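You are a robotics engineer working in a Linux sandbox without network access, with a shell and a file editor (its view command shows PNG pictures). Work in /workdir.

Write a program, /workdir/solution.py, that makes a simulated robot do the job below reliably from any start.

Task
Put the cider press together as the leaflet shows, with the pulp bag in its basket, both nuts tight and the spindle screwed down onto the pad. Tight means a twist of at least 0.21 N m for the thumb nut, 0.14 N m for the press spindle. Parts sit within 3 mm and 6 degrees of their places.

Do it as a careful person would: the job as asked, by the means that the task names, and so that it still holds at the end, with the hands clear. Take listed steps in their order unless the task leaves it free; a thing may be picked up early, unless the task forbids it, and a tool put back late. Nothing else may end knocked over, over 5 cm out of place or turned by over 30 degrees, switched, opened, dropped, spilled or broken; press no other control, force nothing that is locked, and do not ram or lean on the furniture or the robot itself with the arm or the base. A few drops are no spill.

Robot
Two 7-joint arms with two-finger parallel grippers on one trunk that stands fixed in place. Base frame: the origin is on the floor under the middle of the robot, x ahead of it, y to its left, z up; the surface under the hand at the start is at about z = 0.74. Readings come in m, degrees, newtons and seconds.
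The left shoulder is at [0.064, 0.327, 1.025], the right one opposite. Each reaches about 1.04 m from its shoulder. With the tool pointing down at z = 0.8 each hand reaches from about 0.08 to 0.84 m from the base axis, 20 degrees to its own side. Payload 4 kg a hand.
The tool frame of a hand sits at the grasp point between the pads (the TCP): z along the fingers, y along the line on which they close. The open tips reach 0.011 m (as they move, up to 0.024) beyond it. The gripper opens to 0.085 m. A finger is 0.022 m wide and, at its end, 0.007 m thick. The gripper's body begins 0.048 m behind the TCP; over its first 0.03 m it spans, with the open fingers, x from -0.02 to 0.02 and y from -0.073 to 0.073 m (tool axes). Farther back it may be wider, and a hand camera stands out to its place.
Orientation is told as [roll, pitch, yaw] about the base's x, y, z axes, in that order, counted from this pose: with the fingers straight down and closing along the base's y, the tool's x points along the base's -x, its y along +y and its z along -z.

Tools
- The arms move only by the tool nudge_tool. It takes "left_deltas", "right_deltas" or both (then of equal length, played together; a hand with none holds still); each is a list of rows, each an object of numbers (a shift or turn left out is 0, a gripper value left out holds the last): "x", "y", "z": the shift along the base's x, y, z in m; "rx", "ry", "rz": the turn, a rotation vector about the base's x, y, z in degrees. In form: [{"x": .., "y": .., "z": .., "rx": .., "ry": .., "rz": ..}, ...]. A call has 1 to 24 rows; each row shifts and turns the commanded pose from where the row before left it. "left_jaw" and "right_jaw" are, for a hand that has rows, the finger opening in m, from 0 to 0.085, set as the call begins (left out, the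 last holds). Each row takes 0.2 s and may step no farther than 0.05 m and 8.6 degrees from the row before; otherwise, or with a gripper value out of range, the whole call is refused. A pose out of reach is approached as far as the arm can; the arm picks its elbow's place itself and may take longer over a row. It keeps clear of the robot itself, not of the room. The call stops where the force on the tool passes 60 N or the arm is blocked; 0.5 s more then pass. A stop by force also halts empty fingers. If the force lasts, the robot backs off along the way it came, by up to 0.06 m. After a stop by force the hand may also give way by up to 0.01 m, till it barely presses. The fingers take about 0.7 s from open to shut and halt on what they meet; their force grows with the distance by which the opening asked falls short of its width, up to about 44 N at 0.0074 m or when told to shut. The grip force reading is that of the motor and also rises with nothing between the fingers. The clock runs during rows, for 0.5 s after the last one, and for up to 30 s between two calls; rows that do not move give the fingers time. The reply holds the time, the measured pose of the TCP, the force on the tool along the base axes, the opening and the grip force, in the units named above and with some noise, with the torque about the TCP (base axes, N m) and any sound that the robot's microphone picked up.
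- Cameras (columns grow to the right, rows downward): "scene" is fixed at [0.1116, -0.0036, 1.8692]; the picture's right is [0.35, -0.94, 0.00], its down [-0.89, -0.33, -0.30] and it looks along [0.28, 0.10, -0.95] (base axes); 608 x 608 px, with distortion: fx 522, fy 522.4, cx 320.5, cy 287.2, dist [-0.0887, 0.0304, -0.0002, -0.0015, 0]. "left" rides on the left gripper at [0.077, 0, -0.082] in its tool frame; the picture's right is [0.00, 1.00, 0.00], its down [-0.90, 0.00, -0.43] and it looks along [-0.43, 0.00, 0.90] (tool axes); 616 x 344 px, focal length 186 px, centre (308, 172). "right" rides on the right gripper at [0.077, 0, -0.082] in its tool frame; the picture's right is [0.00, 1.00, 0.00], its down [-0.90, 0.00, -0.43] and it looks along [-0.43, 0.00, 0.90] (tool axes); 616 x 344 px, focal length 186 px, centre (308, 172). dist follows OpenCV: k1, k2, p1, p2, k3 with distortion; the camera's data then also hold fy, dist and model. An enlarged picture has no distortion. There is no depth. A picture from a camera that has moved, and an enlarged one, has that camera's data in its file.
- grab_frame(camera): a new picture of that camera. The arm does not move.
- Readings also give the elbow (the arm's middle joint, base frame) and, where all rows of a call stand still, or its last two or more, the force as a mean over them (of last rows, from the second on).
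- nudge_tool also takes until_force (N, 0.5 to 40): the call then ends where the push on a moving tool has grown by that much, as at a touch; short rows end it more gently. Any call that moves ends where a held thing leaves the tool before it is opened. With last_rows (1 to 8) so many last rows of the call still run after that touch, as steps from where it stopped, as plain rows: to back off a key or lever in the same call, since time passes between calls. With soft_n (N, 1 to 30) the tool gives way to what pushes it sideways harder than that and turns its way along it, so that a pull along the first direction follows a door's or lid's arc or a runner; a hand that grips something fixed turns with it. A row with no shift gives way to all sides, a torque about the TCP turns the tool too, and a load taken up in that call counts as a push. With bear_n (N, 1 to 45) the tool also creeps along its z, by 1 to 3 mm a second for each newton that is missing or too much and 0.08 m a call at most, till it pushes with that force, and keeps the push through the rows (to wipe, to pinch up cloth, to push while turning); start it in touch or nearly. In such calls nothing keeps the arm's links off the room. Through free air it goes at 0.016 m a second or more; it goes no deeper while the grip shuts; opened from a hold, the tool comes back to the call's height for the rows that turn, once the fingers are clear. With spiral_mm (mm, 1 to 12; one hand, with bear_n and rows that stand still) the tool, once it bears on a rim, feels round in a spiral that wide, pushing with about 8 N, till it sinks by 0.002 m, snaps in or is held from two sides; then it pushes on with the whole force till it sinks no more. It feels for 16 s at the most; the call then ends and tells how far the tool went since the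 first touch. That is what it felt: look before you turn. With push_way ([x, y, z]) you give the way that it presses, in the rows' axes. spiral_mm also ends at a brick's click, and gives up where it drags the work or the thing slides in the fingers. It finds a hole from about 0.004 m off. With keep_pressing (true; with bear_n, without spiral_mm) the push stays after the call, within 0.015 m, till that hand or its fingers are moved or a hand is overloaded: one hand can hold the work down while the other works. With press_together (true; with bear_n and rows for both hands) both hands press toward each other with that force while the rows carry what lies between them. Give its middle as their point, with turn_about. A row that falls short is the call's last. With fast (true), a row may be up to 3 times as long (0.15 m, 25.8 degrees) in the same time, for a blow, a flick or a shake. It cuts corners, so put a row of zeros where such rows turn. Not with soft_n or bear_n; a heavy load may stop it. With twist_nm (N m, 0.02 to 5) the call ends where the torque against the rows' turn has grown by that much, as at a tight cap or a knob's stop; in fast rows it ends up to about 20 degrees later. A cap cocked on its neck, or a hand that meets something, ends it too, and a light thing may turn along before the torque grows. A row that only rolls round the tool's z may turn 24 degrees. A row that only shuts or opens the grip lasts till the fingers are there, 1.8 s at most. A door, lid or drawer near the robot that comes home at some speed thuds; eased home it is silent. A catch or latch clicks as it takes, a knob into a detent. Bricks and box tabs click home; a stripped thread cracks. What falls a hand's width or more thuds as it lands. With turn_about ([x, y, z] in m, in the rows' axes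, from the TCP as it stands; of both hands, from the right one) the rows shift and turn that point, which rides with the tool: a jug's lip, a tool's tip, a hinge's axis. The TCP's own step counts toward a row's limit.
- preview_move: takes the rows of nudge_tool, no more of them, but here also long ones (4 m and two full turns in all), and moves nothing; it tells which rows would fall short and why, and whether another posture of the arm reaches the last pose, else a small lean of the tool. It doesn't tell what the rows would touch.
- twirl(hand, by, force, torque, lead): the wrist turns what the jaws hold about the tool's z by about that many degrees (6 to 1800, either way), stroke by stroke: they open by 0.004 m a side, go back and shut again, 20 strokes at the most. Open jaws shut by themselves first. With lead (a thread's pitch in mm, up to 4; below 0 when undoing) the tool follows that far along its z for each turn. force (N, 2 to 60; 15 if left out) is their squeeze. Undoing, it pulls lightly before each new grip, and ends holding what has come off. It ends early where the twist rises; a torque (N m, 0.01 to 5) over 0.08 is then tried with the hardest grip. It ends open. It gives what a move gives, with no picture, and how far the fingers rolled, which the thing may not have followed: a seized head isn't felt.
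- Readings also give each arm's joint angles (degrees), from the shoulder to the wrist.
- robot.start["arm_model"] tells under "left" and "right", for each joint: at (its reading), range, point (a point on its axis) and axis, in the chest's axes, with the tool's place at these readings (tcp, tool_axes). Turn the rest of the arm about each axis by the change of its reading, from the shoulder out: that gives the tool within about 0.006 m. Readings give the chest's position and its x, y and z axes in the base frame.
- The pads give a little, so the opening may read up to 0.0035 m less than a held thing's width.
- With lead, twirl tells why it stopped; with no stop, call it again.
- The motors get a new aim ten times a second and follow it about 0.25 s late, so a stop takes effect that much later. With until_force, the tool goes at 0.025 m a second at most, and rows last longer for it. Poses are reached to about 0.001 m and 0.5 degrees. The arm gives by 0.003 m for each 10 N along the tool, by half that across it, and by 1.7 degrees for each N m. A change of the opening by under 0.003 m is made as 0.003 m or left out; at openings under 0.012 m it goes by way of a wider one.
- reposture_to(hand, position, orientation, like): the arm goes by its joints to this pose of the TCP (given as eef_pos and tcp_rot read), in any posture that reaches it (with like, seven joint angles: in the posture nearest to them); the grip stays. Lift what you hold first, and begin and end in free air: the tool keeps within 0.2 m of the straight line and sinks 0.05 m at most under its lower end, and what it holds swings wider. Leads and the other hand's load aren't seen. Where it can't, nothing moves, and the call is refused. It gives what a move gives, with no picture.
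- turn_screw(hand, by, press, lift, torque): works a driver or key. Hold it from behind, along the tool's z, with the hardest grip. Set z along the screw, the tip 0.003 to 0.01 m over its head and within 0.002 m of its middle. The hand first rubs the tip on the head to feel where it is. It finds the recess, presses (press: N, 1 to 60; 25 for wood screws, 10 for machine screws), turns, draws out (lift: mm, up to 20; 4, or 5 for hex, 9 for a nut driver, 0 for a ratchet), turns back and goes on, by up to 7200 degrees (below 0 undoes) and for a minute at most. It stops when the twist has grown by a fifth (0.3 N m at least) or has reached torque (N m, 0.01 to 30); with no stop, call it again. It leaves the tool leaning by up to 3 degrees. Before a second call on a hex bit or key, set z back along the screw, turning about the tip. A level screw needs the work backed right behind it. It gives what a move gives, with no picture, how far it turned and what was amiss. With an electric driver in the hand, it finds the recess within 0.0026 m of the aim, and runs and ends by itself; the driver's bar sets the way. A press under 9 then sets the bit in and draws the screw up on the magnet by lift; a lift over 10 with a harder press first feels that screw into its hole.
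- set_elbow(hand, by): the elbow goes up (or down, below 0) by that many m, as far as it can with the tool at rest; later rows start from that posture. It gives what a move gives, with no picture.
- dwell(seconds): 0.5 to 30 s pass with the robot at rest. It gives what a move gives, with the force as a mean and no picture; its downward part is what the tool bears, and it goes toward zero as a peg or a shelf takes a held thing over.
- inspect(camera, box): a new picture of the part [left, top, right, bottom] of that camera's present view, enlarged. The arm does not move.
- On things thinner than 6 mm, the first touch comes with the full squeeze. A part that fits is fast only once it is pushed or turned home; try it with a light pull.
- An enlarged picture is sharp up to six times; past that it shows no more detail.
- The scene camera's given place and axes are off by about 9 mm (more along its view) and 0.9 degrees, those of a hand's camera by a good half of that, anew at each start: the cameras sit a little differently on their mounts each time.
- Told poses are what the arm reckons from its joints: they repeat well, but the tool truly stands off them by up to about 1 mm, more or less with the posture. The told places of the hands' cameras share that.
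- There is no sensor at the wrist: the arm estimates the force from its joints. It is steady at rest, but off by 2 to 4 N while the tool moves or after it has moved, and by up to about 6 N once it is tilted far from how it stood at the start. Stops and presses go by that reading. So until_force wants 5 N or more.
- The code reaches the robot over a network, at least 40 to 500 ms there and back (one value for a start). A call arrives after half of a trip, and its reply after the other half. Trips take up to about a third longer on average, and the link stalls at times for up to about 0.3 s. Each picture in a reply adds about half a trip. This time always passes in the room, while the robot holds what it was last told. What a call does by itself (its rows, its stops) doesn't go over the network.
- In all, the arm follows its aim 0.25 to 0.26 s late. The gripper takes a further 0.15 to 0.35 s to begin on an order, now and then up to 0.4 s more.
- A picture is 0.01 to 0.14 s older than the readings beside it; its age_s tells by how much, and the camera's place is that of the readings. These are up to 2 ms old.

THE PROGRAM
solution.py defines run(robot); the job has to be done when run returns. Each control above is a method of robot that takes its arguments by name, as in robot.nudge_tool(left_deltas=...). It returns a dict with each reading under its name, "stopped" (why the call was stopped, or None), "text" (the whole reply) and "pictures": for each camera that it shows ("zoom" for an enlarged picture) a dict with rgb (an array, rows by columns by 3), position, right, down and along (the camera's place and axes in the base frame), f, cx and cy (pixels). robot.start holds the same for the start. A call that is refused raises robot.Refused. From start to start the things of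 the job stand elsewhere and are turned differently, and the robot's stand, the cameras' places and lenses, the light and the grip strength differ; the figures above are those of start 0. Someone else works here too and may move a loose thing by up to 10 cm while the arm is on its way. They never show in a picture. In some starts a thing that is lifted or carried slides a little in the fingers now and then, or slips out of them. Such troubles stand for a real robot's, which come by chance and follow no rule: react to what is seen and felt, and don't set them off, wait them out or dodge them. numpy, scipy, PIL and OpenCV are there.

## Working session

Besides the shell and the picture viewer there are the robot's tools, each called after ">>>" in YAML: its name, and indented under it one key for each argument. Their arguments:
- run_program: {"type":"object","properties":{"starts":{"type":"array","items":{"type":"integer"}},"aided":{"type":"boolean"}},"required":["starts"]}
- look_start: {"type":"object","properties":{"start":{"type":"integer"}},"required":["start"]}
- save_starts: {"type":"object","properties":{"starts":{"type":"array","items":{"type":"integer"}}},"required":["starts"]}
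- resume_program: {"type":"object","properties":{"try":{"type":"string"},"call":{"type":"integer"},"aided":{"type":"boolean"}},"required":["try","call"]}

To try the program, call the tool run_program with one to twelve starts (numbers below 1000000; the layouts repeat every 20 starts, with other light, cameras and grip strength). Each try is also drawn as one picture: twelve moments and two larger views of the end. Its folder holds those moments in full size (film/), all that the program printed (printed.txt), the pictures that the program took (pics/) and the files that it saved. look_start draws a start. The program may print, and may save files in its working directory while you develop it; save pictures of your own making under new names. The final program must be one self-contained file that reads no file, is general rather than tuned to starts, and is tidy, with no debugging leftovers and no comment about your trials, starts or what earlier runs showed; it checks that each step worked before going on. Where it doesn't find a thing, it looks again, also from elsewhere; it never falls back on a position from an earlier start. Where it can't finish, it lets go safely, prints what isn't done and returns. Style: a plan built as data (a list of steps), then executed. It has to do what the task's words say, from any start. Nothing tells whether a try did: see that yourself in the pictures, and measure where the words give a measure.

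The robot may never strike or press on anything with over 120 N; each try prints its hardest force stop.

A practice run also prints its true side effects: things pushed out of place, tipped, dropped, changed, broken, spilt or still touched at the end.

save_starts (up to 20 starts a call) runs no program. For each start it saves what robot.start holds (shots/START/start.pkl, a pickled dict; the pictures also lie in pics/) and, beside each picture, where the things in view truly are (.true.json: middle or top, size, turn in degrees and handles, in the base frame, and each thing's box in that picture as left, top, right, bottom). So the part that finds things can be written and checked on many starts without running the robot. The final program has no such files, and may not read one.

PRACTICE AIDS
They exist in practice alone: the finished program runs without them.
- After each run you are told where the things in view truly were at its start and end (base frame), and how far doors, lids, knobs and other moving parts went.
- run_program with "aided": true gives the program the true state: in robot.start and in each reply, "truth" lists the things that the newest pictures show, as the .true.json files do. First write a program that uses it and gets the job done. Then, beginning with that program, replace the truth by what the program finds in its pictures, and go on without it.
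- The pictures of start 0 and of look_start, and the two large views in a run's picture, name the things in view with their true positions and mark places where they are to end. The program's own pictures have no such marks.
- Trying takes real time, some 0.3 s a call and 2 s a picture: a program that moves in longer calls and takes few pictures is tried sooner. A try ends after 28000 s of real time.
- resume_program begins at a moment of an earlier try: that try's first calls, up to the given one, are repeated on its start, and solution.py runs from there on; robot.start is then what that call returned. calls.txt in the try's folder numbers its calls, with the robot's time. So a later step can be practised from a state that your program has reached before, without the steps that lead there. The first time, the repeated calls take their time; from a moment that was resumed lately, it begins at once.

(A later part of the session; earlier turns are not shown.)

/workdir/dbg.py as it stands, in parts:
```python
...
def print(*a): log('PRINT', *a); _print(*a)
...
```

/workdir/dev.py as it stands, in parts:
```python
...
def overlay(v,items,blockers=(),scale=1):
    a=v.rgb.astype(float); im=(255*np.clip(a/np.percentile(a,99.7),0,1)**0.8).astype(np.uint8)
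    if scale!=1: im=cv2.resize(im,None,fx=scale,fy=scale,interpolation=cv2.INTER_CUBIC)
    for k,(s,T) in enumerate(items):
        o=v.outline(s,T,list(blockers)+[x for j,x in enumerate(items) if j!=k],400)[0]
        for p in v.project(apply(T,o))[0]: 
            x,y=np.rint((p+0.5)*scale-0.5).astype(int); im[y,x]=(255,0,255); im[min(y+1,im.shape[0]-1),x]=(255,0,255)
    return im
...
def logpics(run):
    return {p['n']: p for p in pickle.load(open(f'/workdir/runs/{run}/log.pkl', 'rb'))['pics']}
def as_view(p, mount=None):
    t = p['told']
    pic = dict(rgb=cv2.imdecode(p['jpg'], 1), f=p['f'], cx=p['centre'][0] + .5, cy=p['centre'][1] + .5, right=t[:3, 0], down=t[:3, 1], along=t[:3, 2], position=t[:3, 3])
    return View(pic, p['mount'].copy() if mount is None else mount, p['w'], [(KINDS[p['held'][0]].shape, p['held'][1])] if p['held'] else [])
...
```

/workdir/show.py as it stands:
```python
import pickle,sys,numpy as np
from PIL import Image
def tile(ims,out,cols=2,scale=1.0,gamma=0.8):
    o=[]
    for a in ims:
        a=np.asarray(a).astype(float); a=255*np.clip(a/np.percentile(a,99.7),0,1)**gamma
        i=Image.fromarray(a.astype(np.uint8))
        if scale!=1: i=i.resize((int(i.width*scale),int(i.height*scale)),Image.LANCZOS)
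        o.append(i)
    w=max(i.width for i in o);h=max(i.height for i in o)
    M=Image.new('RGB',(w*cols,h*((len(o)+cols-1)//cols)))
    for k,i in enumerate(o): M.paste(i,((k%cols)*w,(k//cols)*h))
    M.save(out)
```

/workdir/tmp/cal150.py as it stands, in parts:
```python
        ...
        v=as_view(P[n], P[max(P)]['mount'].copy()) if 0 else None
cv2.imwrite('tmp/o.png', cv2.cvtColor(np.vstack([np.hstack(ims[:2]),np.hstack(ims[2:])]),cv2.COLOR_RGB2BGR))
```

```bash
cd /workdir; ls runs/059_start167; tail -5 runs/059_start167/printed.txt; tail -4 runs/059_start167/calls.txt; ./S 059_start167 12 220 | cut -c1-220 | tail -60; grep -h ALIGN runs/059_*/log.txt | tr '\n' ';' | sed 's/  */ /g; s/ALIGN//g'
```

```text
calls.txt
film
film.png
log.txt
pics
printed.txt
solution.py
set the top hoop on the staves: the top hoop does not sit right
lay the pressing plate on the bag: the pressing plate slipped out of the fingers
lay the pressing plate on the bag: the pressing plate is not where it should be
417 677.0 s nudge_tool
418 677.1 s inspect
419 680.0 s nudge_tool
420 680.0 s inspect
 refine pressing plate [-0.8 0.1 0. 0. 0. 0. ] 0.49
 refine pressing plate [-1. 0.1 0. 0. 0. 0. ] 0.35
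 fit tip [ 0. 0.1 -0.1 0.2 0. 0. ] 0.86
 fit tip [-0.9 0.4 -4.4 1. 0.2 -0. ] 0.47
 fit tip [ 0.2 0.3 10.4 -1.3 -3.3 0. ] 0.61
 fit tip [-1.2 0.6 3.8 1. -0.6 -0. ] 0.35
 refine pressing plate [-0. -0. 0. 0. 0. 0.] 0.87
 refine pressing plate [-0. 0. 0. 0. 0. 0.] 0.87
SEEK pressing plate [ 0.323 -0.472 0.74 ] 17 0 
CHOOSE pressing plate right (0, 0, 30) yaw -178 lean 0 final 0.1s
 guess pressing plate 0 1.06 [ 0.323 -0.472 0.74 ]
 guess pressing plate 0 0.73 [ 0.323 -0.475 0.767]
 guess pressing plate 2 0.92 [ 0.323 -0.472 0.77 ]
 guess pressing plate 2 0.46 [ 0.326 -0.475 0.797]
 refine pressing plate [0.2 0.2 0. 0. 0. 0. ] 0.89
 refine pressing plate [0.1 0.3 0. 0. 0. 0. ] 0.89
 refine pressing plate [0.2 2.8 0. 0. 0. 0. ] 0.28
 refine pressing plate [-0.2 0.1 0. 0. 0. 0. ] 0.39
 refine pressing plate [2.8 4.1 0. 0. 0. 0. ] 0.23
 fit tip [ 0. 0. 0.1 0.1 -0.1 -0. ] 0.89
 fit tip [ 0. 0. 0.1 0.1 -0. -0. ] 0.89
 fit tip [ 0.5 0.2 -3.8 0.3 -0.7 0. ] 0.31
 fit tip [ 0.1 0.3 7.6 2.3 -0.4 -0. ] 0.4
 fit tip [-0.6 -0.6 1.2 -1.8 1.8 -0. ] 0.23
 refine pressing plate [-0. 0. 0. 0. 0. 0.] 0.89
 refine pressing plate [-0. 0. 0. 0. 0. 0.] 0.89
 refine pressing plate [-0. 0. 0. 0. 0. 0.] 0.89
 refine pressing plate [-0. 0. 0. 0. 0. 0.] 0.89
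 refine pressing plate [0. 0. 0. 0. 0. 0.] 0.89
 refine pressing plate [0. 0. 0. 0. 0. 0.] 0.89
LOCATE pressing plate [ 0.2 0.2 0. 0. 0. -17.1] 50.1s
PRINT lay the pressing plate on the bag: the pressing plate is not where it should be
 guess pressing plate 0 1.07 [ 0.284 -0.553 0.74 ]
 guess pressing plate 0 0.79 [ 0.284 -0.553 0.767]
 guess pressing plate 1 0.56 [ 0.26 -0.694 0.786]
 guess pressing plate 1 0.56 [ 0.26 -0.724 0.786]
 guess pressing plate 1 0.46 [ 0.287 -0.694 0.786]
 guess pressing plate 1 0.46 [ 0.287 -0.724 0.786]
 guess pressing plate 1 0.58 [ 0.257 -0.679 0.814]
 guess pressing plate 1 0.58 [ 0.257 -0.709 0.814]
 guess pressing plate 1 0.48 [ 0.284 -0.679 0.814]
 guess pressing plate 1 0.48 [ 0.284 -0.709 0.814]
 guess pressing plate 2 0.95 [ 0.284 -0.553 0.77 ]
 guess pressing plate 2 0.53 [ 0.293 -0.547 0.797]
 refine pressing plate [ 0.8 -0.1 0. 0. 0. 0. ] 0.85
 refine pressing plate [1.4 1. 0. 0. 0. 0. ] 0.45
 refine pressing plate [3.1 0. 4.4 0. 7.9 0. ] 0.17
 refine pressing plate [ 0.7 -0. -5.6 0. 3.4 0. ] 0.23
 refine pressing plate [-14.7 0. -7.3 0. 23.4 0. ] 0.22
 refine pressing plate [ 3.8 0. 0.1 0. -0.2 -0. ] 0.2
 refine pressing plate [-7.1 0. -2.9 0. 0.7 0. ] 0.17
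 refine pressing plate [ 7.4 0. -1.4 0. -2. -0. ] 0.21
 refine pressing plate [-12.8 0. -4.5 0. 10.3 0. ] 0.23
 refine pressing plate [11.1 -0. -4.2 0. -5.4 -0. ] 0.19
 refine pressing plate [-0.6 0.4 0. 0. 0. 0. ] 0.51
 refine pressing plate [0.7 0.2 0. 0. 0. 0. ] 0.37
 fit tip [ 0. 0. 0.1 0. -0.2 -0. ] 0.86
 fit tip [-1.2 -0.7 -4.3 -1.8 2.9 0. ] 0.46
 fit tip [-0.2 -0.1 8.8 1.2 -4. 0. ] 0.57
 fit tip [ 0.2 -0.3 2.3 -0.2 -0.9 0. ] 0.39
 left [-1.06 0.74 0. ] [ 0.04 -0.07 -0.31]; right [ 0.41 -0.83 0. ] [0.07 0.01 0.22]; left [-1.16 -0.34 0. ] [ 3.79 -0.2 -8.16]; right [ 0.93 -0.47 0. ] [0.06 0.05 0.1 ]; left [-0.14 -0.59 0. ] [0.01 0.15 0.09]; right [0.57 0.44 0. ] [0.13 0.16 0.27]; left [-0.14 -0.69 0. ] [0.18 0. 0.07]; right [0.54 0.2 0. ] [0.07 0. 0.37]; left [0.47 0.14 0. ] [ 0.19 0.04 -0.05]; right [-0.64 -0.1 0. ] [ 0.13 -0.07 0.13]; left [0.96 0.3 0. ] [ 0.24 0. -0.25]; right [-0.61 0.6 0. ] [ 0.14 -0.02 0.16]; left [-0.26 -0.67 0. ] [ 0.04 -0.06 -0.25]; right [0.75 0.76 0. ] [ 0.19 -0.09 0.22]; left [0.39 1.06 0. ] [ 0.09 0.1 -0.46]; right [-0.98 -0.52 0. ] [ 1.93 0.09 -4.38]; left [0.14 0.84 0. ] [-1.83 -0.07 -1.28]; right [-0.35 -0.36 0. ] [0.06 0.09 0.1 ]; left [0.81 0.45 0. ] [ 0.14 -0.02 -0.2 ]; right [-0.69 0.39 0. ] [-2.46 0.1 -1.07]; left [0.19 0.99 0. ] [ 0.56 -0.16 -0.73]; right [-0.34 -0.64 0. ] [-0.03 0.15 0.13]; left [-0.44 -0.86 0. ] [-0.01 0.09 -0.17]; right [0.9 0.42 0. ] [ 1.32 0.01 -2.65];
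```

```bash
cd /workdir && ./S 059_start165 10 200 | grep -v "guess" | cut -c1-200 | head -90
```

```text
STEP 10 set the top hoop on the staves after call 269 cpu 81
CHOOSE top hoop right [51.7373 21.4303 21. ] yaw -152 lean 0 final 0.2s
 refine top hoop [0. 0.1 0. 0. 0. 0.1] 0.78
 refine top hoop [-2.9 0.5 0. 0. 0. -3.6] 0.78
 refine top hoop [ 2. -3.1 0. 0. 0. -5.2] 0.32
LOCATE top hoop [0. 0.1 0. 0. 0. 0.1] 0.3s
HOLD 1.1s [-0.2 -0.3 -1. 0.2 -0.5 -0.1] PRIOR 
 refine press base [ 0.9 1.1 0. 0. 0. -0.2] 0.72
 refine pocket ring [-0.1 0.9 0. 0. 0. 0.6] 0.68
LINEUP [ 0. -0.5 1. -0.2 0.5 -0.3] 2.0s
#292 r 12r[0,0,-29.0,0,0,0] uf=10 p=[478. -31.9 893. ] e=[-0.8 -0.1 11.4][0.1 0.2 0.1] F=[-1 -1 0] Tz=-0.03 w=12.0 q7=17 STOP=felt
LOWER True [-0.1 0.2 5.2]
 refine top hoop [-0. 0.5 0. 0. 0. 0.4] 0.68
 fit tip [ 0.4 -0.4 1.4 -0.7 -0.1 -0. ] 0.73
CONFIRM top hoop True [-0. 0.5 0. 0. 0. 0.4] 
PRINT set the top hoop on the staves: the top hoop does not sit right
 refine top hoop [-0. -0.1 0. 0. 0. 0.2] 0.57
 fit tip [-0.2 0. 1.3 0.1 -0.9 0. ] 0.62
CONFIRM top hoop True [-0. -0.1 0. 0. 0. 0.2] 
CHOOSE top hoop right [51.7373 21.4303 21. ] yaw -114 lean 0 final 0.1s
 refine press base [-0.5 0.2 0. 0. 0. 0.2] 0.57
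 refine pocket ring [-0. 0.6 0. 0. 0. -0.7] 0.6
 refine top hoop [-0. 0.5 0. 0. 0. 0.7] 0.71
LOCATE top hoop [ 0.6 0.4 -0. 0. 0. 0.1] 1.1s
HOLD 1.3s [-0.4 0.4 -0.7 0.8 -0.1 0.1] PRIOR 
 refine press base [ 0.2 -0. 0. 0. 0. -0.1] 0.72
 refine pocket ring [-0.2 0. 0. 0. 0. 0.1] 0.71
LINEUP [ 0.2 -1. 0.7 -0.8 0.1 -0.1] 2.1s
#323 r 12r[0,0,-29.0,0,0,0] uf=10 p=[376.2 15.4 908.5] e=[0.9 -0.1 25.8][-0. -0.1 -0.1] F=[0 1 -1] Tz=0.01 w=12.0 q7=2 STOP=felt
LOWER False [ 0.7 0. 20.7]
HOLD 1.2s [-0.1 0.2 -0.2 -0. -1.9 -0.1] PRIOR 
 refine press base [0.1 0.1 0. 0. 0. 0. ] 0.72
 refine pocket ring [ 0.1 0.1 0. 0. 0. -0.1] 0.7
LINEUP [-0.4 -0.2 0.2 0. 1.9 0.3] 2.0s
#338 r 12r[0,0,-29.0,0,0,0] uf=10 p=[374.8 14.9 908.1] e=[-0.5 -0.4 25.6][-0. -0. -0.2] F=[0 -2 0] Tz=0.04 w=12.0 q7=3 STOP=felt
LOWER False [-0.4 -0.2 20.5]
HOLD 1.2s [ 0.1 0.1 -0.2 0.1 -0.3 0. ] PRIOR 
 refine press base [ 0. -0.1 -0. 0. 0. -0. ] 0.73
 refine pocket ring [-0.3 -0.1 0. 0. 0. 0.1] 0.71
LINEUP [-0.4 -0.5 0.2 -0.1 0.3 -0.1] 1.9s
#351 r 12r[0,0,-29.0,0,0,0] uf=10 p=[374.5 14.8 907.7] e=[-0.4 0.5 26.6][-0.3 -0.1 0.2] F=[1 -1 2] Tz=0.05 w=12.0 q7=3 STOP=felt
LOWER False [-0.1 -0.2 20.3]
PRINT set the top hoop on the staves: the top hoop does not go into its place
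HOLD 1.2s [-0. -0.2 -0.1 0.2 -1.5 0. ] PRIOR 
LINEUP [-0.4 0.1 0.1 -0.2 1.5 -0. ] 1.3s
#360 r 3r[0,0,-10.1,0,0,0] uf=8 p=[294. -175.6 780.6] e=[-0.4 0.4 2.3][-0.2 0.5 0. ] F=[-1 -1 2] Tz=-0.01 w=12.0 q7=-4 STOP=felt
LOWER True [-0.4 0.4 7.3]
CHOOSE top hoop right [51.7373 21.4303 21. ] yaw -127 lean 0 final 0.0s
 refine top hoop [ 1. 0.1 0. 0. -0. -0.4] 0.39
 refine top hoop [-0.3 -0.3 -0. 0. 0. 2.9] 0.7
 refine top hoop [-4.6 2.4 0. 0. 0. -6.2] 0.33
 refine top hoop [ -0.5 -9.4 0. 0. 0. -14.4] 0.36
 refine top hoop [-8. -2.1 0. 0. 0. 4. ] 0.26
 fit tip [-1.2 -0.4 -6.4 0.2 0.1 0. ] 0.68
 fit tip [0. 0. 0.5 0.5 0. 0. ] 0.7
 fit tip [-0.6 0.2 0.6 -0.7 1.4 0. ] 0.32
 fit tip [-0.1 0.1 0.8 2.6 -0.6 0. ] 0.36
 fit tip [-0.4 -0.2 -0.5 -0.6 2.2 -0. ] 0.27
LOCATE top hoop [-0.3 -0.3 -7.1 -0. -0.6 -0.1] 2.6s
HOLD 1.2s [ 0.7 0.5 -1. -0.1 -0.5 -0. ] PRIOR 
 refine press base [-0.2 0. 0. 0. 0. -0. ] 0.72
 refine pocket ring [ 0.1 -0. 0. 0. 0. 0. ] 0.63
LINEUP [-0.8 -0.2 1. 0.1 0.5 0. ] 2.0s
#390 r 12r[0,0,-29.0,0,0,0] uf=10 p=[374.9 14.7 887.5] e=[-0.5 0.5 7. ][0.3 -0.1 -0.3] F=[0 -1 1] Tz=0.05 w=11.5 q7=-11 STOP=felt
LOWER True [-0. 0.9 0.8]
 refine top hoop [ 0. 0.5 0. 0. 0. -0. ] 0.66
 fit tip [-0.1 0.5 1.8 0.7 0.6 -0. ] 0.74
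CONFIRM top hoop True [ 0. 0.5 0. 0. 0. -0. ] 
```

```bash
cd /workdir && ls -la --time-style=full-iso runs/059_start167 | cut -c24-; ls -la --time-style=full-iso runs/059_start167/pics | tail -4 | cut -c24-; for d in runs/059_*; do echo $d $(stat -c %y $d/log.txt | cut -c12-19) $(stat -c %y $d/pics/000_left.png | cut -c12-19) $(grep "^STEP" $d/log.txt | tail -1 | sed 's/.*cpu//') $(ls -la $d/log.pkl 2>/dev/null | awk '{print int($5/1e6)"MB"}'); done; free -m; nproc; dmesg 2>/dev/null | tail -5; grep -n "LOCATE\|SEEK" runs/059_*/log.txt | awk '{t=$NF; sub("s","",t); if (t+0>15 && $NF ~ /s$/) print}' | cut -c1-150
```

```text
ent    4096 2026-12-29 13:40:05.950354657 +0000 .
ent    4096 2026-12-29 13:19:33.798409992 +0000 ..
ent    9087 1970-01-01 00:00:00.000000000 +0000 calls.txt
ent    4096 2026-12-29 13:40:00.410354906 +0000 film
ent 1294288 1970-01-01 00:00:00.000000000 +0000 film.png
ent   67226 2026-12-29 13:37:24.506361908 +0000 log.txt
ent   12288 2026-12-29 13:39:37.002355957 +0000 pics
ent     225 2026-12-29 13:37:13.099513609 +0000 printed.txt
ent  119355 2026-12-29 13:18:37.895242390 +0000 solution.py
t    202 1970-01-01 00:00:00.000000000 +0000 460_zoom.json
t 316176 1970-01-01 00:00:00.000000000 +0000 460_zoom.png
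t    200 1970-01-01 00:00:00.000000000 +0000 462_zoom.json
t 308686 1970-01-01 00:00:00.000000000 +0000 462_zoom.png
runs/059_start137 14:23:46 00:00:00 280 65MB
runs/059_start150 14:22:27 00:00:00 252 59MB
runs/059_start157 14:20:08 00:00:00 279 64MB
runs/059_start165 14:14:33 00:00:00 100 79MB
runs/059_start166 14:11:18 00:00:00 137 60MB
runs/059_start167 13:37:24 00:00:00 95
runs/059_start168 14:20:38 00:00:00 184 59MB
runs/059_start914 14:17:05 00:00:00 188 52MB
runs/059_start927 14:22:17 00:00:00 266 68MB
runs/059_start947 14:14:28 00:00:00 197 62MB
runs/059_start988 14:13:03 00:00:00 198 54MB
runs/059_start990 14:26:51 00:00:00 343 69MB
               total        used        free      shared  buff/cache   available
Mem:            3984         336        3669          13         206        3648
Swap:              0           0           0
2
runs/059_start137/log.txt:742:LOCATE thumb nut [  0.6  -1.2  -1.2   0.1   0.1 -17.5]  35.4s
runs/059_start137/log.txt:888:LOCATE thumb nut [ 0.6 -0.6 -1.4  0.2 -0.1 72.3]  37.7s
runs/059_start137/log.txt:1060:LOCATE spindle [-0.7 -0.1  0.7 -0.   0.5 -5.1]  36.6s
runs/059_start150/log.txt:665:LOCATE pressure pad [-0.3  0.2  0.   0.   0.   7.5]  43.3s
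runs/059_start150/log.txt:1010:LOCATE spindle [-0.1  0.2 -1.8 -0.  -0.   3.3]  40.9s
runs/059_start157/log.txt:760:LOCATE thumb nut [1.  0.3 0.  0.  0.  0. ]  39.3s
runs/059_start157/log.txt:908:LOCATE thumb nut [ 0.1  0.9  0.6 -0.4  0.2 76.3]  36.1s
runs/059_start157/log.txt:1080:LOCATE spindle [-0.3  0.  -0.   0.   0.1 -5.3]  36.4s
runs/059_start165/log.txt:701:LOCATE pulp bag [ -0.   -1.   -2.    0.3   0.2 106.7]  40.6s
runs/059_start165/log.txt:814:LOCATE pulp bag [-2.4 -3.4 -2.2  0.1  0.1  6.7]  52.1s
runs/059_start165/log.txt:920:LOCATE pulp bag [ -1.7  -2.8   1.2   0.   -0.1 -15.6]  50.5s
runs/059_start165/log.txt:1032:LOCATE pulp bag [-0.8 -2.5  1.3  0.   0.1 -4.9]  52.0s
runs/059_start165/log.txt:1145:LOCATE pulp bag [-0.4 -3.2  0.4 -0.  -0.3 -8.2]  56.0s
runs/059_start165/log.txt:1262:LOCATE pulp bag [ 0.1 -0.2  0.   0.   0.  -1.7]  59.9s
runs/059_start165/log.txt:1377:LOCATE pulp bag [-1.3 -2.   0.   0.   0.   0. ]  42.5s
runs/059_start165/log.txt:1496:LOCATE pulp bag [-0.2 -2.9 -2.6 -0.2 -0.1 -5.6]  49.5s
runs/059_start167/log.txt:634:LOCATE pressing plate [  0.2   0.2   0.    0.    0.  -17.1]  50.1s
runs/059_start168/log.txt:962:LOCATE spindle [-1.6  0.   0.3 -0.1 -1.7 12.3]  34.1s
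runs/059_start914/log.txt:955:LOCATE spindle [-1.6  0.2 -1.5  0.1  1.6  5.1]  36.1s
runs/059_start927/log.txt:752:LOCATE pressure pad [ 0.1 -0.2  0.   0.   0.   1.7]  38.8s
runs/059_start927/log.txt:1100:LOCATE spindle [ 4.1  0.2 -1.3  0.2 -3.2 -8.3]  37.0s
runs/059_start947/log.txt:956:LOCATE spindle [ 3.8  0.1 -0.8  0.  -1.5 -2.5]  40.1s
runs/059_start988/log.txt:946:LOCATE spindle [ 1.4  0.  -0.2 -0.   0.5 -7.6]  44.7s
runs/059_start990/log.txt:979:LOCATE spindle [-0.9 -0.   0.8  0.  -0.5  8.3]  38.6s
runs/059_start990/log.txt:1007:LOCATE spindle [-0.1 -0.  -0.1 -0.  -0.1 -1.1]  38.2s
runs/059_start990/log.txt:1095:LOCATE spindle [-0.9  0.1 -0.3 -0.  -1.2  9.9]  34.1s
runs/059_start990/log.txt:1166:LOCATE spindle [ 5.9 -1.4 14.  -0.1 -3.7  1.4]  32.4s
runs/059_start990/log.txt:1220:LOCATE spindle [ 0.7  0.  -0.2 -0.  -0.1 -0.6]  29.6s
```

```bash
cd /workdir && sed -n 1,142p src/d_find.py; sed -n 169,258p src/d_find.py; sed -n 318,378p src/d_find.py
```

```text
# ---------------------------------------------------------------- finding things

class Grid:
    """A plan of a piece of the table; rows run along x, columns along y."""

    def __init__(self, low, high, cell):
        self.low, self.cell = np.array(low, float), cell
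        self.size = tuple(np.rint((np.array(high) - self.low) / cell).astype(int) + 1)

    @classmethod
    def about(cls, pose, radius):
        return cls(pose[:2, 3] - radius, pose[:2, 3] + radius, 0.003)

    def points(self, z):
        x, y = np.indices(self.size) * self.cell + self.low[:, None, None]
        return np.stack([x, y, np.full(self.size, z)], -1)

    def relief(self, solids):
        """The greatest height of these posed shapes over each cell; 0 where there is none."""
        heights = np.zeros(self.size, np.float32)
        triangles = np.concatenate([apply(pose, shape.triangles) for shape, pose in solids])
        corners = np.rint((triangles[..., :2] - self.low)[..., ::-1] / self.cell * 16).astype(np.int32)
        tops = triangles[..., 2].max(1)
        for k in np.argsort(tops):
            cv2.fillConvexPoly(heights, corners[k], float(tops[k]), shift=4)
        return heights

    def read(self, plan, points):
        index = np.rint((points[..., :2] - self.low) / self.cell).astype(int).clip(0, np.array(self.size) - 1)
        return plan[index[..., 0], index[..., 1]]


def grown(plan, cells):
    """A plan in which each cell has the greatest value that lies within so many cells of it."""
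    return cv2.dilate(plan, cv2.getStructuringElement(cv2.MORPH_ELLIPSE, (2 * cells + 1,) * 2))


def likeness(channels, paint):
    """How much each pixel looks like this paint."""
    grey, red, green, blue = np.moveaxis(channels, -1, 0)
    a, b = (red - (green + blue) / 2) / 1.6, 0.866 * (green - blue) / 1.6
    saturation = np.hypot(a, b)
    if paint is None:
        return np.exp(-(saturation / 0.3) ** 2) * (-grey / 1.5).clip(0, 1)
    hue, spread, least = paint
    return np.exp(-(wrap(np.degrees(np.arctan2(b, a)) - hue) / spread) ** 4) * (2 * saturation / least - 1).clip(0, 1)


def grain_of(plan, floor):
    """The direction of the edges in a plan, as two layers that are near 0 where there are none."""
    dx, dy = (cv2.Sobel(plan, cv2.CV_32F, d, 1 - d, scale=1 / 8).reshape(*plan.shape[:2], -1) for d in (1, 0))
    strength = (dx ** 2 + dy ** 2).sum(2) + floor ** 2
    return np.stack([(dx ** 2 - dy ** 2).sum(2) / strength, (2 * dx * dy).sum(2) / strength], -1)


def plan_of(views, grid, z, paint, solids):
    """Paint and edges of what the views show on a level, averaged over the views."""
    points = grid.points(z)
    total, count = np.zeros((*grid.size, 3), np.float32), np.zeros(grid.size, np.float32)
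    for view in views:
        pixels, depth = view.project(points)
        seen = view.inside(pixels, 4) & (depth > 0.02)
        seen &= cv2.remap(view.free(solids, z), pixels.astype(np.float32), None, cv2.INTER_NEAREST) > 0
        plan = cv2.remap(view.channels, pixels.astype(np.float32), None, cv2.INTER_LINEAR)
        weight = seen * (view.pose[2, 3] - z) ** 2 / ((points - view.pose[:3, 3]) ** 2).sum(2)
        total += np.dstack([likeness(plan, paint), grain_of(plan, 0.1)]) * weight[..., None]
        count += weight
    return total / count.clip(0.05)[..., None]


@functools.lru_cache(None)
def stencils(kind, rest, cell):
    """The height at which a kind is sought, and for each turn its pose and the stencil of its paint and edges."""
    mark = kind.sought or kind.shape
    radius = np.linalg.norm(apply(rest.pose, mark.triangles)[..., :2], axis=2).max()
    half = (math.ceil(radius / cell) + 5) * cell
    fine = Grid((-half - cell / 3,) * 2, (half + cell / 3,) * 2, cell / 3)
    period = kind.period if level(rest.pose) else 360
    yaws = np.linspace(0, period, math.ceil(math.radians(period) * radius / 0.012) or 1, endpoint=False)
    found, height = [], 0.0
    for yaw in yaws[np.abs(wrap(yaws)) < 40] if kind is LEAFLET else yaws:
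        pose = frame(yaw=yaw) @ rest.pose
        heights = fine.relief([(mark, pose)])
        height = float(np.median(heights[heights > 0]))
        inside, steps = (cv2.resize(np.float32(layer), None, fx=1 / 3, fy=1 / 3, interpolation=cv2.INTER_AREA)
                         for layer in (fine.relief([(kind.painted or mark, pose)]) > 0,
                                       (heights > 0) + ((heights - height) / 0.01).clip(0, 1)))
        around = grown(inside, 4) - grown(inside, 1)
        edges = grain_of(steps, 0.25)
        sharp = edges - 0.7 * cv2.GaussianBlur(edges, (0, 0), 2)
        found.append((pose, np.dstack([inside / inside.sum() - around / around.sum(), sharp / (sharp * edges).sum()])))
    return height, found


def guesses(kind, rest, floor, views, grid, solids):
    """The few poses on a floor at which the views look most like a thing that rests in this way, with their scores."""
    relief = grid.relief(solids).clip(TABLE) if solids else np.full(grid.size, TABLE)
    free = grown(np.uint8(relief > floor + 0.005 * (floor > TABLE) + 0.002), 1) == 0
    if kind is LEAFLET:
        free &= grid.points(0)[..., 0] > 0.55
    height, turns = stencils(kind, rest, grid.cell)
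    plan = plan_of(views, grid, floor + height, kind.paint, solids) * free[..., None]
    plan *= np.float32(kind.cues)[[0, 1, 1]]
    best, which = np.zeros(grid.size, np.float32), np.zeros(grid.size, int)
    for index, (_, stencil) in enumerate(turns):
        score = free * sum(cv2.filter2D(plan[..., k], -1, stencil[..., k], borderType=cv2.BORDER_CONSTANT)
                           for k in range(3))
        which[score > best] = index
        best = np.maximum(best, score)
    spacing = 0.07 if kind in (LEAFLET, APPLE) else 0.025
    for _ in range(8 if kind is LEAFLET else 5):
        row, column = map(int, np.unravel_index(best.argmax(), grid.size))
        if best[row, column] > 0.45:
            for yaw in (0,) if level(rest.pose) else (0, 180):
                place = frame([*(grid.low + np.array([row, column]) * grid.cell), floor], yaw=yaw)
                yield float(best[row, column]), place @ turns[which[row, column]][0]
        cv2.circle(best, (column, row), round(spacing / grid.cell), 0, -1)


def middle_of(kind, pose):
    """The point halfway up a thing's axis."""
    return apply(pose, kind.shape.corners().mean(0) * UP)


def floor_under(kind, pose):
    """The table, or the top of the rack for a thing that is higher up."""
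    lowest = apply(pose, kind.dots)[:, 2].min()
    return min(FLOORS, key=lambda floor: abs(floor - lowest))


def heading_of(pose):
    """The yaw of a thing that lies on its side."""
    return math.degrees(math.atan2(pose[0, 2], -pose[1, 2]))


def lying(kind, pose):
    """The pose in which a thing rests flat on a floor, with the place and heading of a given pose."""
    rest = kind.rest_at(pose).pose
    rest = frame(UP * floor_under(kind, pose), yaw=yaw_of(pose) if level(rest) else heading_of(pose)) @ rest
    return shifted(rest, (middle_of(kind, pose) - middle_of(kind, rest)) * [1, 1, 0])


class Tumble:
    """The search for a fallen thing that may lean on others, at any height and turn."""

    def __init__(self, kind, views, grid, others):
        self.kind, self.views, self.grid, self.chance = kind, views, grid, np.random.default_rng(0)
        self.solids = [(t.kind.shape, t.pose) for t in others]
        low = [(shape, pose) for shape, pose in self.solids if pose[2, 3] < TABLE + 0.145]
        self.relief = cv2.erode(grid.relief(low), np.ones((3, 3))).clip(TABLE)
        self.maps = [self.novelties(view, others) for view in views]

    def heights(self, points):
        """How high points are over what lies beneath them."""
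        return points[..., 2] - self.grid.read(self.relief, points)

    def likely(self, pose):
        """A weight for a pose: it should not sink into other things, and should cover what they leave unexplained."""
        points = apply(pose, self.kind.dots)
        seen = np.array([cv2.remap(layers, np.float32(view.project(points[None])[0]), None, cv2.INTER_LINEAR)[0]
                         for view, layers in zip(self.views, self.maps)])
        return np.mean(self.heights(points) > -0.003) * min(1.0, 0.4 + seen[..., ::3].max(2).mean())

    def novelties(self, view, others):
        """The paint, and the direction and strength of the edges, that other things do not account for in a view."""
        hue = self.kind.paint[0]
        alike = [(t.kind.shape, t.pose) for t in others if t.kind.paint and abs(t.kind.paint[0] - hue) < 15]
        new = view.free([(t.kind.shape, t.pose) for t in others if t.kind is LEAFLET], 0)
        for shape, pose in self.solids:
            pixels = view.project(apply(pose, view.outline(shape, pose, self.solids, 1500)[0]))[0]
            new[tuple(np.rint(pixels).astype(int).T[::-1])] = 0
        paint = np.where(view.free(alike, 0) & new, likeness(view.channels, self.kind.paint), 0.3)
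        grain = grain_of(view.channels, 0.06) * cv2.erode(new, np.ones((5, 5)))[..., None]
        return np.float32(np.dstack([paint, grain, cv2.blur(np.linalg.norm(grain, axis=2), (3, 3))]))

    def guesses(self):
        """A few poses with scores: many are drawn by chance, then ever nearer the best, on ever sharper pictures."""
        shape, chance = self.kind.shape, self.chance
        middle, along = shape.corners().mean(0), np.diff(shape.ends, axis=1)[:, 0]
        lengths = np.linalg.norm(along, axis=1)
        picks = chance.choice(len(along), 40, p=lengths / lengths.sum())
        marks = shape.ends[picks, 0] + along[picks] * chance.random((40, 1))
        spots = chance.choice((self.kind.painted or shape).dots(0.006), 24)
        points = np.concatenate([marks, marks + 0.003 * unit(along[picks]), spots]) - middle
        centre = self.grid.points(TABLE + 0.07).mean((0, 1))
        places = centre + chance.uniform(-1, 1, (32000, 3)) * [0.15, 0.15, 0.07]
        turns = Rotation.from_quat(chance.normal(size=(len(places), 4)))
        for blur in (0.012, 0.009, 0.006, 0.004, 0.003, 0.002, 0.0015):
            world = points @ turns.as_matrix().transpose(0, 2, 1) + places[:, None]
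            heights = self.heights(world)
            scores = -2 * (heights < -blur).mean(1) - 10 * (heights.min(1) - 0.01).clip(0)
            for view, layers in zip(self.views, self.maps):
                pixels = np.float32(view.project(world)[0])
                layers = cv2.GaussianBlur(layers, (0, 0), blur * view.f / math.dist(centre, view.pose[:3, 3]))
                seen = cv2.remap(layers, pixels, None, cv2.INTER_LINEAR)
                x, y = np.moveaxis(unit(pixels[:, 40:80] - pixels[:, :40]), -1, 0)
                edges = (y * y - x * x) * seen[:, :40, 1] - 2 * x * y * seen[:, :40, 2] + seen[:, :40, 3]
                scores += (0.6 * seen[:, 80:, 0].mean(1) + 0.8 * edges.mean(1)) / len(self.views)
            order = np.argsort(-scores)
            cells = np.floor(np.c_[places / 0.03, 1.5 * turns.apply(UP)])[order]
            order = order[np.sort(np.unique(cells, axis=0, return_index=True)[1])][:round(blur * 17000)]
            best = [(scores[k], frame(places[k], turns[k].as_matrix()) @ frame(-middle)) for k in order[:12]]
            parents = np.repeat(order, 150)
            places = places[parents] + chance.normal(0, 0.7 * blur, (len(parents), 3))
            turns = Rotation.from_rotvec(chance.normal(0, 20 * blur, (len(parents), 3))) * turns[parents]
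        return [(min(score, 0.8), pose @ frame(2 * middle, OVER) if self.kind is STAVE and pose[2, 2] < 0 else pose)
                for score, pose in best]

    def polish(self, pose, tries):
        """The best of so many fits from about a pose, and its share, which is marked down unless it lies flat."""
        kind, start, best = self.kind, pose, (0.0, 0.0)
        for _ in range(tries):
            found, share = fit(kind.shape, start, self.views, (3, 3, 3, 5, 5, 5), frame(middle_of(kind, start)),
                               self.solids, widths=(6, 4, 3, 3, 2, 2, 1.5, 1.2, 1.2))
            if share * self.likely(found) > best[0] * best[1]:
                pose, best = found, (share, self.likely(found))
            pivot = frame(apply(pose, self.chance.choice(kind.dots)))
            start = nudged(pose, pivot, self.chance.normal(0, (1, 1, 4, 10, 10, 5)) * self.chance.uniform(0.3, 2))
        rest = lying(kind, pose)
        leaning, resting = (np.percentile(apply(either, kind.dots)[:, 2], (0, 100)) for either in (pose, rest))
        if np.abs(leaning - resting).max() < 0.004 and abs(lean_of(pose) - lean_of(rest)) < 8:
            return refine(kind, rest, self.views, self.solids, 2)
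        return pose, best[0] / 1.12

    def fits(self, resting):
        """Scores, poses and shares for a leaning thing, together with those found for a resting one."""
        fits = resting + [(score, *self.polish(pose, 3)) for score, pose in self.guesses()]
        fits.sort(key=lambda found: merit(found) * self.likely(found[1]) ** 2)
        fits += [(score, *self.polish(pose, 70)) for score, pose, _ in fits[-2:]]
        return [(score * self.likely(pose) ** 2, pose, share) for score, pose, share in fits]


        self.fence = 0.64               # the hands go no farther to the left, where there is a wall

    def of(self, kind):
        return [thing for thing in self.things if thing.kind is kind]

    def solids(self, *but):
        """Shapes and poses of all that stands about."""
        return [(t.kind.shape, t.pose) for t in self.things if not t.held and t not in but]

    def room(self, *but):
        """The heights of these solids; till the table has been surveyed, one safe height."""
        solids = self.solids(*but) if self.surveyed else []
        key = b"".join(pose.round(3).tobytes() for _, pose in solids)
        if key not in self.rooms:
            self.rooms = dict(list(self.rooms.items())[-3:]) | {key: Room(solids, self.fence)}
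        return self.rooms[key]

    def move(self, thing, pose):
        """Put a thing elsewhere, with all that it carries."""
        for other in self.things:
            if other.on is thing:
                self.move(other, pose @ inverse(thing.pose) @ other.pose)
        thing.pose = pose

    def supports(self, thing):
        """What a thing stands on, from the table upward, and last the thing itself."""
        return [*self.supports(thing.on), thing] if thing else []

    def carried_by(self, thing):
        return [t for other in self.things if other.on is thing for t in (other, *self.carried_by(other))]

    def search(self, kind, views, grid=area, but=(), expected=None, fallen=False):
        """The likeliest pose of a thing of this kind, or None; one that has fallen may rest in any way."""
        blockers, found = self.solids(*but), [] if expected is None else [(1.0, expected)]
        for rest in kind.rests if fallen or kind is SPINDLE else kind.rests[:1]:
            for floor in FLOORS if fallen else FLOORS[:1]:
                found += guesses(kind, rest, floor, views, grid, blockers)
        if kind is APPLE:
            return found[0][1] if found else None
        fits = [(score, *refine(kind, pose, views, blockers, kind.vague)) for score, pose in found]
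        if fallen and len(views) > 1:
            fits += [(score, *tipped(kind, pose, views, blockers)) for score, pose, _ in fits if level(pose)]
        known = [middle_of(kind, other.pose) for other in self.of(kind) if other not in but]
        fits = [(score, pose, share) for score, pose, share in fits
                if all(math.dist(middle_of(kind, pose)[:2], at[:2]) > 0.025 for at in known)]
        if fallen and kind.upsets and len(views) > 1 and grid is not self.area:
            fits = Tumble(kind, views, grid, [t for t in self.things if not t.held and t not in but]).fits(fits)
        return max([(0.12, None, 1.0), *(found for found in fits if found[2] > kind.sure)], key=merit)[1]

    def add(self, kind, views):
        """Look for one more thing of this kind."""
        pose = self.search(kind, views)
        if pose is None:
            return False
        thing = Thing(kind, pose)
        self.things.append(thing)
        self.fence = max(self.fence, pose[1, 3] + 0.12 * bool(kind.grip))
        if kind is RACK:
            self.things += [Thing(STAVE, pose @ slot, thing) for slot in RACK_SLOTS]
        return True
```

```bash
cd /workdir && awk '/^STEP 10/{on=1} /^STEP 11/{on=0} on' runs/059_start165/log.txt | grep "^#3[012]" | sed 's/ q=\[.*\]//; s/ t=[0-9.]*//; s/nudge_ //; s/deltas=//; s/-0\.0\b/0/g; s/0\.0\b/0/g' | cut -c1-150 | head -30; ./py - <<'EOF'
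from dev import *
P=logpics('059_start165'); ns=[n for n in P if 292<n<400]; print(ns)
sel=[n for n in ns if n<312][-3:]+[n for n in ns if n>312][:3]+[n for n in ns if n>324][1:2]+[n for n in ns if n>340][1:2]+[ns[-1]]
ims=[cv2.putText(cv2.resize(overlay(as_view(P[n]),[]),(616,344)),str(n),(5,25),0,0.8,(255,0,0),2) for n in sel]
cv2.imwrite('tmp/o.png',cv2.cvtColor(np.vstack([np.hstack(ims[k:k+3]) for k in (0,3,6)]),cv2.COLOR_RGB2BGR))
EOF
```

```text
#300 r 14r[-30.5,28.9,0,0,0,-110] jaw=0.085 p=[401. -3.9 997. ] e=[-0.1 0.9 -0.4][0.1 0.2 -0.4] F=[0 -1 0] Tz=-0.06 w=85.3
#301 inspec r box=[137, 24, 464, 206]
#302 r 11r[25.5,-6.3,2.4,8.3,7.3,-80] jaw=0.085 p=[425.8 -10.3 999. ] e=[-0.7 0.8 -0.9][0.3 0.2 0. ] F=[0 -1 2] Tz=0.1 w=85.3
#303 inspec r box=[168, 34, 453, 193]
#304 r 20r[-50.8,24.8,-60.6,-1.7,-8.5,154.4] jaw=0.028 p=[375.7 14.3 938.6] e=[-0. 0.5 -0.7][-0.3 -0.3 0.1] F=[0 -2 0] Tz=-0.06 w=27.9
#305 inspec r box=[0, 0, 616, 344]
#306 r 1r[0.1,0.6,0,0,0,0.1] jaw=0.028 p=[375.9 14.1 938.9] e=[0.1 -0.3 -0.4][-0.3 -0.3 -0.1] F=[0 -2 0] Tz=-0.05 w=27.9
#307 r 7r[0,0,-32.0,0,0,0] until_force=8 p=[376.2 14.1 906.8] e=[0.4 -0.3 -0.5][-0.3 -0.3 -0.1] F=[-1 -2 1] Tz=0.07 w=27.9
#308 r 5r[0,0,-19.0,0,0,0] until_force=8 p=[375.7 14.3 887.1] e=[-0.1 -0.1 -1.2][-0.3 -0.3 -0.1] F=[2 -2 0] Tz=0.06 w=27.9
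#309 r 1r[0.1,0.1,1.0,0.2,0.3,0.1] p=[376. 14.2 888.6] e=[0.2 -0.3 -0.6][-0.2 -0.2 -0.3] F=[0 -2 1] Tz=0.03 w=27.9
#310 r 1r[0,0,0,0,0,0] jaw=0 p=[376. 14.2 888.5] e=[0.2 -0.3 -0.7][-0.2 -0.2 -0.3] F=[0 -2 1] Tz=0.04 w=12.0
#311 r 3r[0,0,30,0,0,0] p=[375.5 14.2 919. ] e=[-0.3 -0.3 -0.2][-0.1 -0.1 -0.3] F=[1 -2 -1] Tz=0.03 w=12.0
#312 r 1r[16.0,7.5,8.2,-0.2,-0.2,-1.1] p=[392.1 21.7 926.5] e=[0.3 -0.3 -1. ][-0.4 -0. -0.3] F=[0 -2 0] Tz=0.08 w=12.0
#313 inspec r box=[74, 8, 616, 311]
#314 inspec r box=[0, 0, 616, 344]
#315 inspec r box=[194, 64, 492, 230]
#316 r 1r[-15.5,-7.2,-6.0,0,0,0] p=[376.8 15. 921.6] e=[0.5 0.2 0.1][-0.2 -0.1 -0.3] F=[0 -1 1] Tz=0.05 w=12.0
#317 inspec r box=[74, 8, 616, 311]
#318 inspec r box=[0, 0, 616, 344]
#319 inspec r box=[196, 49, 512, 226]
#320 r 1r[-0.8,0.6,0,-0.2,-0.8,0.1] p=[376.7 15.1 921.3] e=[1.2 -0.3 -0.2][-0.2 0.1 0.1] F=[0 -1 -2] Tz=0.09 w=12.0
#321 r 3r[0,0,-10.7,0,0,0] until_force=8 p=[375.8 15.2 909.6] e=[0.3 -0.2 -1.2][-0.3 0.1 0.1] F=[1 1 0] Tz=0.05 w=12.0
#322 r 1r[-0.2,0.1,0.9,0.2,-0.1,-0.1] p=[375.7 15.1 910.6] e=[0.4 -0.4 -1.1][-0.4 0.2 0.2] F=[0 1 0] Tz=0.06 w=12.0
#323 r 12r[0,0,-29.0,0,0,0] until_force=10 p=[376.2 15.4 908.5] e=[0.9 -0.1 25.8][-0. -0.1 -0.1] F=[0 1 -1] Tz=0.01 w=12.0 STOP=stopped in row 6 (righ
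#324 r 1r[0,0,10,0,0,0] p=[375.4 14.7 917.8] e=[-0.8 -0.7 -0.7][-0.1 0. -0.1] F=[0 -2 -1] Tz=-0.08 w=12.0
#325 r 1r[14.7,7.2,8.4,-0.2,0.2,0.2] p=[390.2 22.2 926. ] e=[-0.7 -0.4 -0.9][-0.1 0.3 -0.2] F=[-1 -1 0] Tz=-0.09 w=12.0
#326 inspec r box=[76, 9, 616, 311]
#327 inspec r box=[0, 0, 616, 344]
#328 inspec r box=[195, 65, 492, 231]
#329 r 1r[-15.4,-7.2,-6.2,0,0,0] p=[375.1 15.1 920.5] e=[-0.4 -0.3 -0.3][-0.1 0.1 -0.3] F=[1 -2 0] Tz=-0.09 w=12.0
[295, 299, 301, 303, 305, 313, 314, 315, 317, 318, 319, 326, 327, 328, 330, 331, 332, 341, 342, 343, 345, 346, 347, 356, 358, 364, 366, 368, 378, 379, 380, 382, 383, 384, 393, 397]
```

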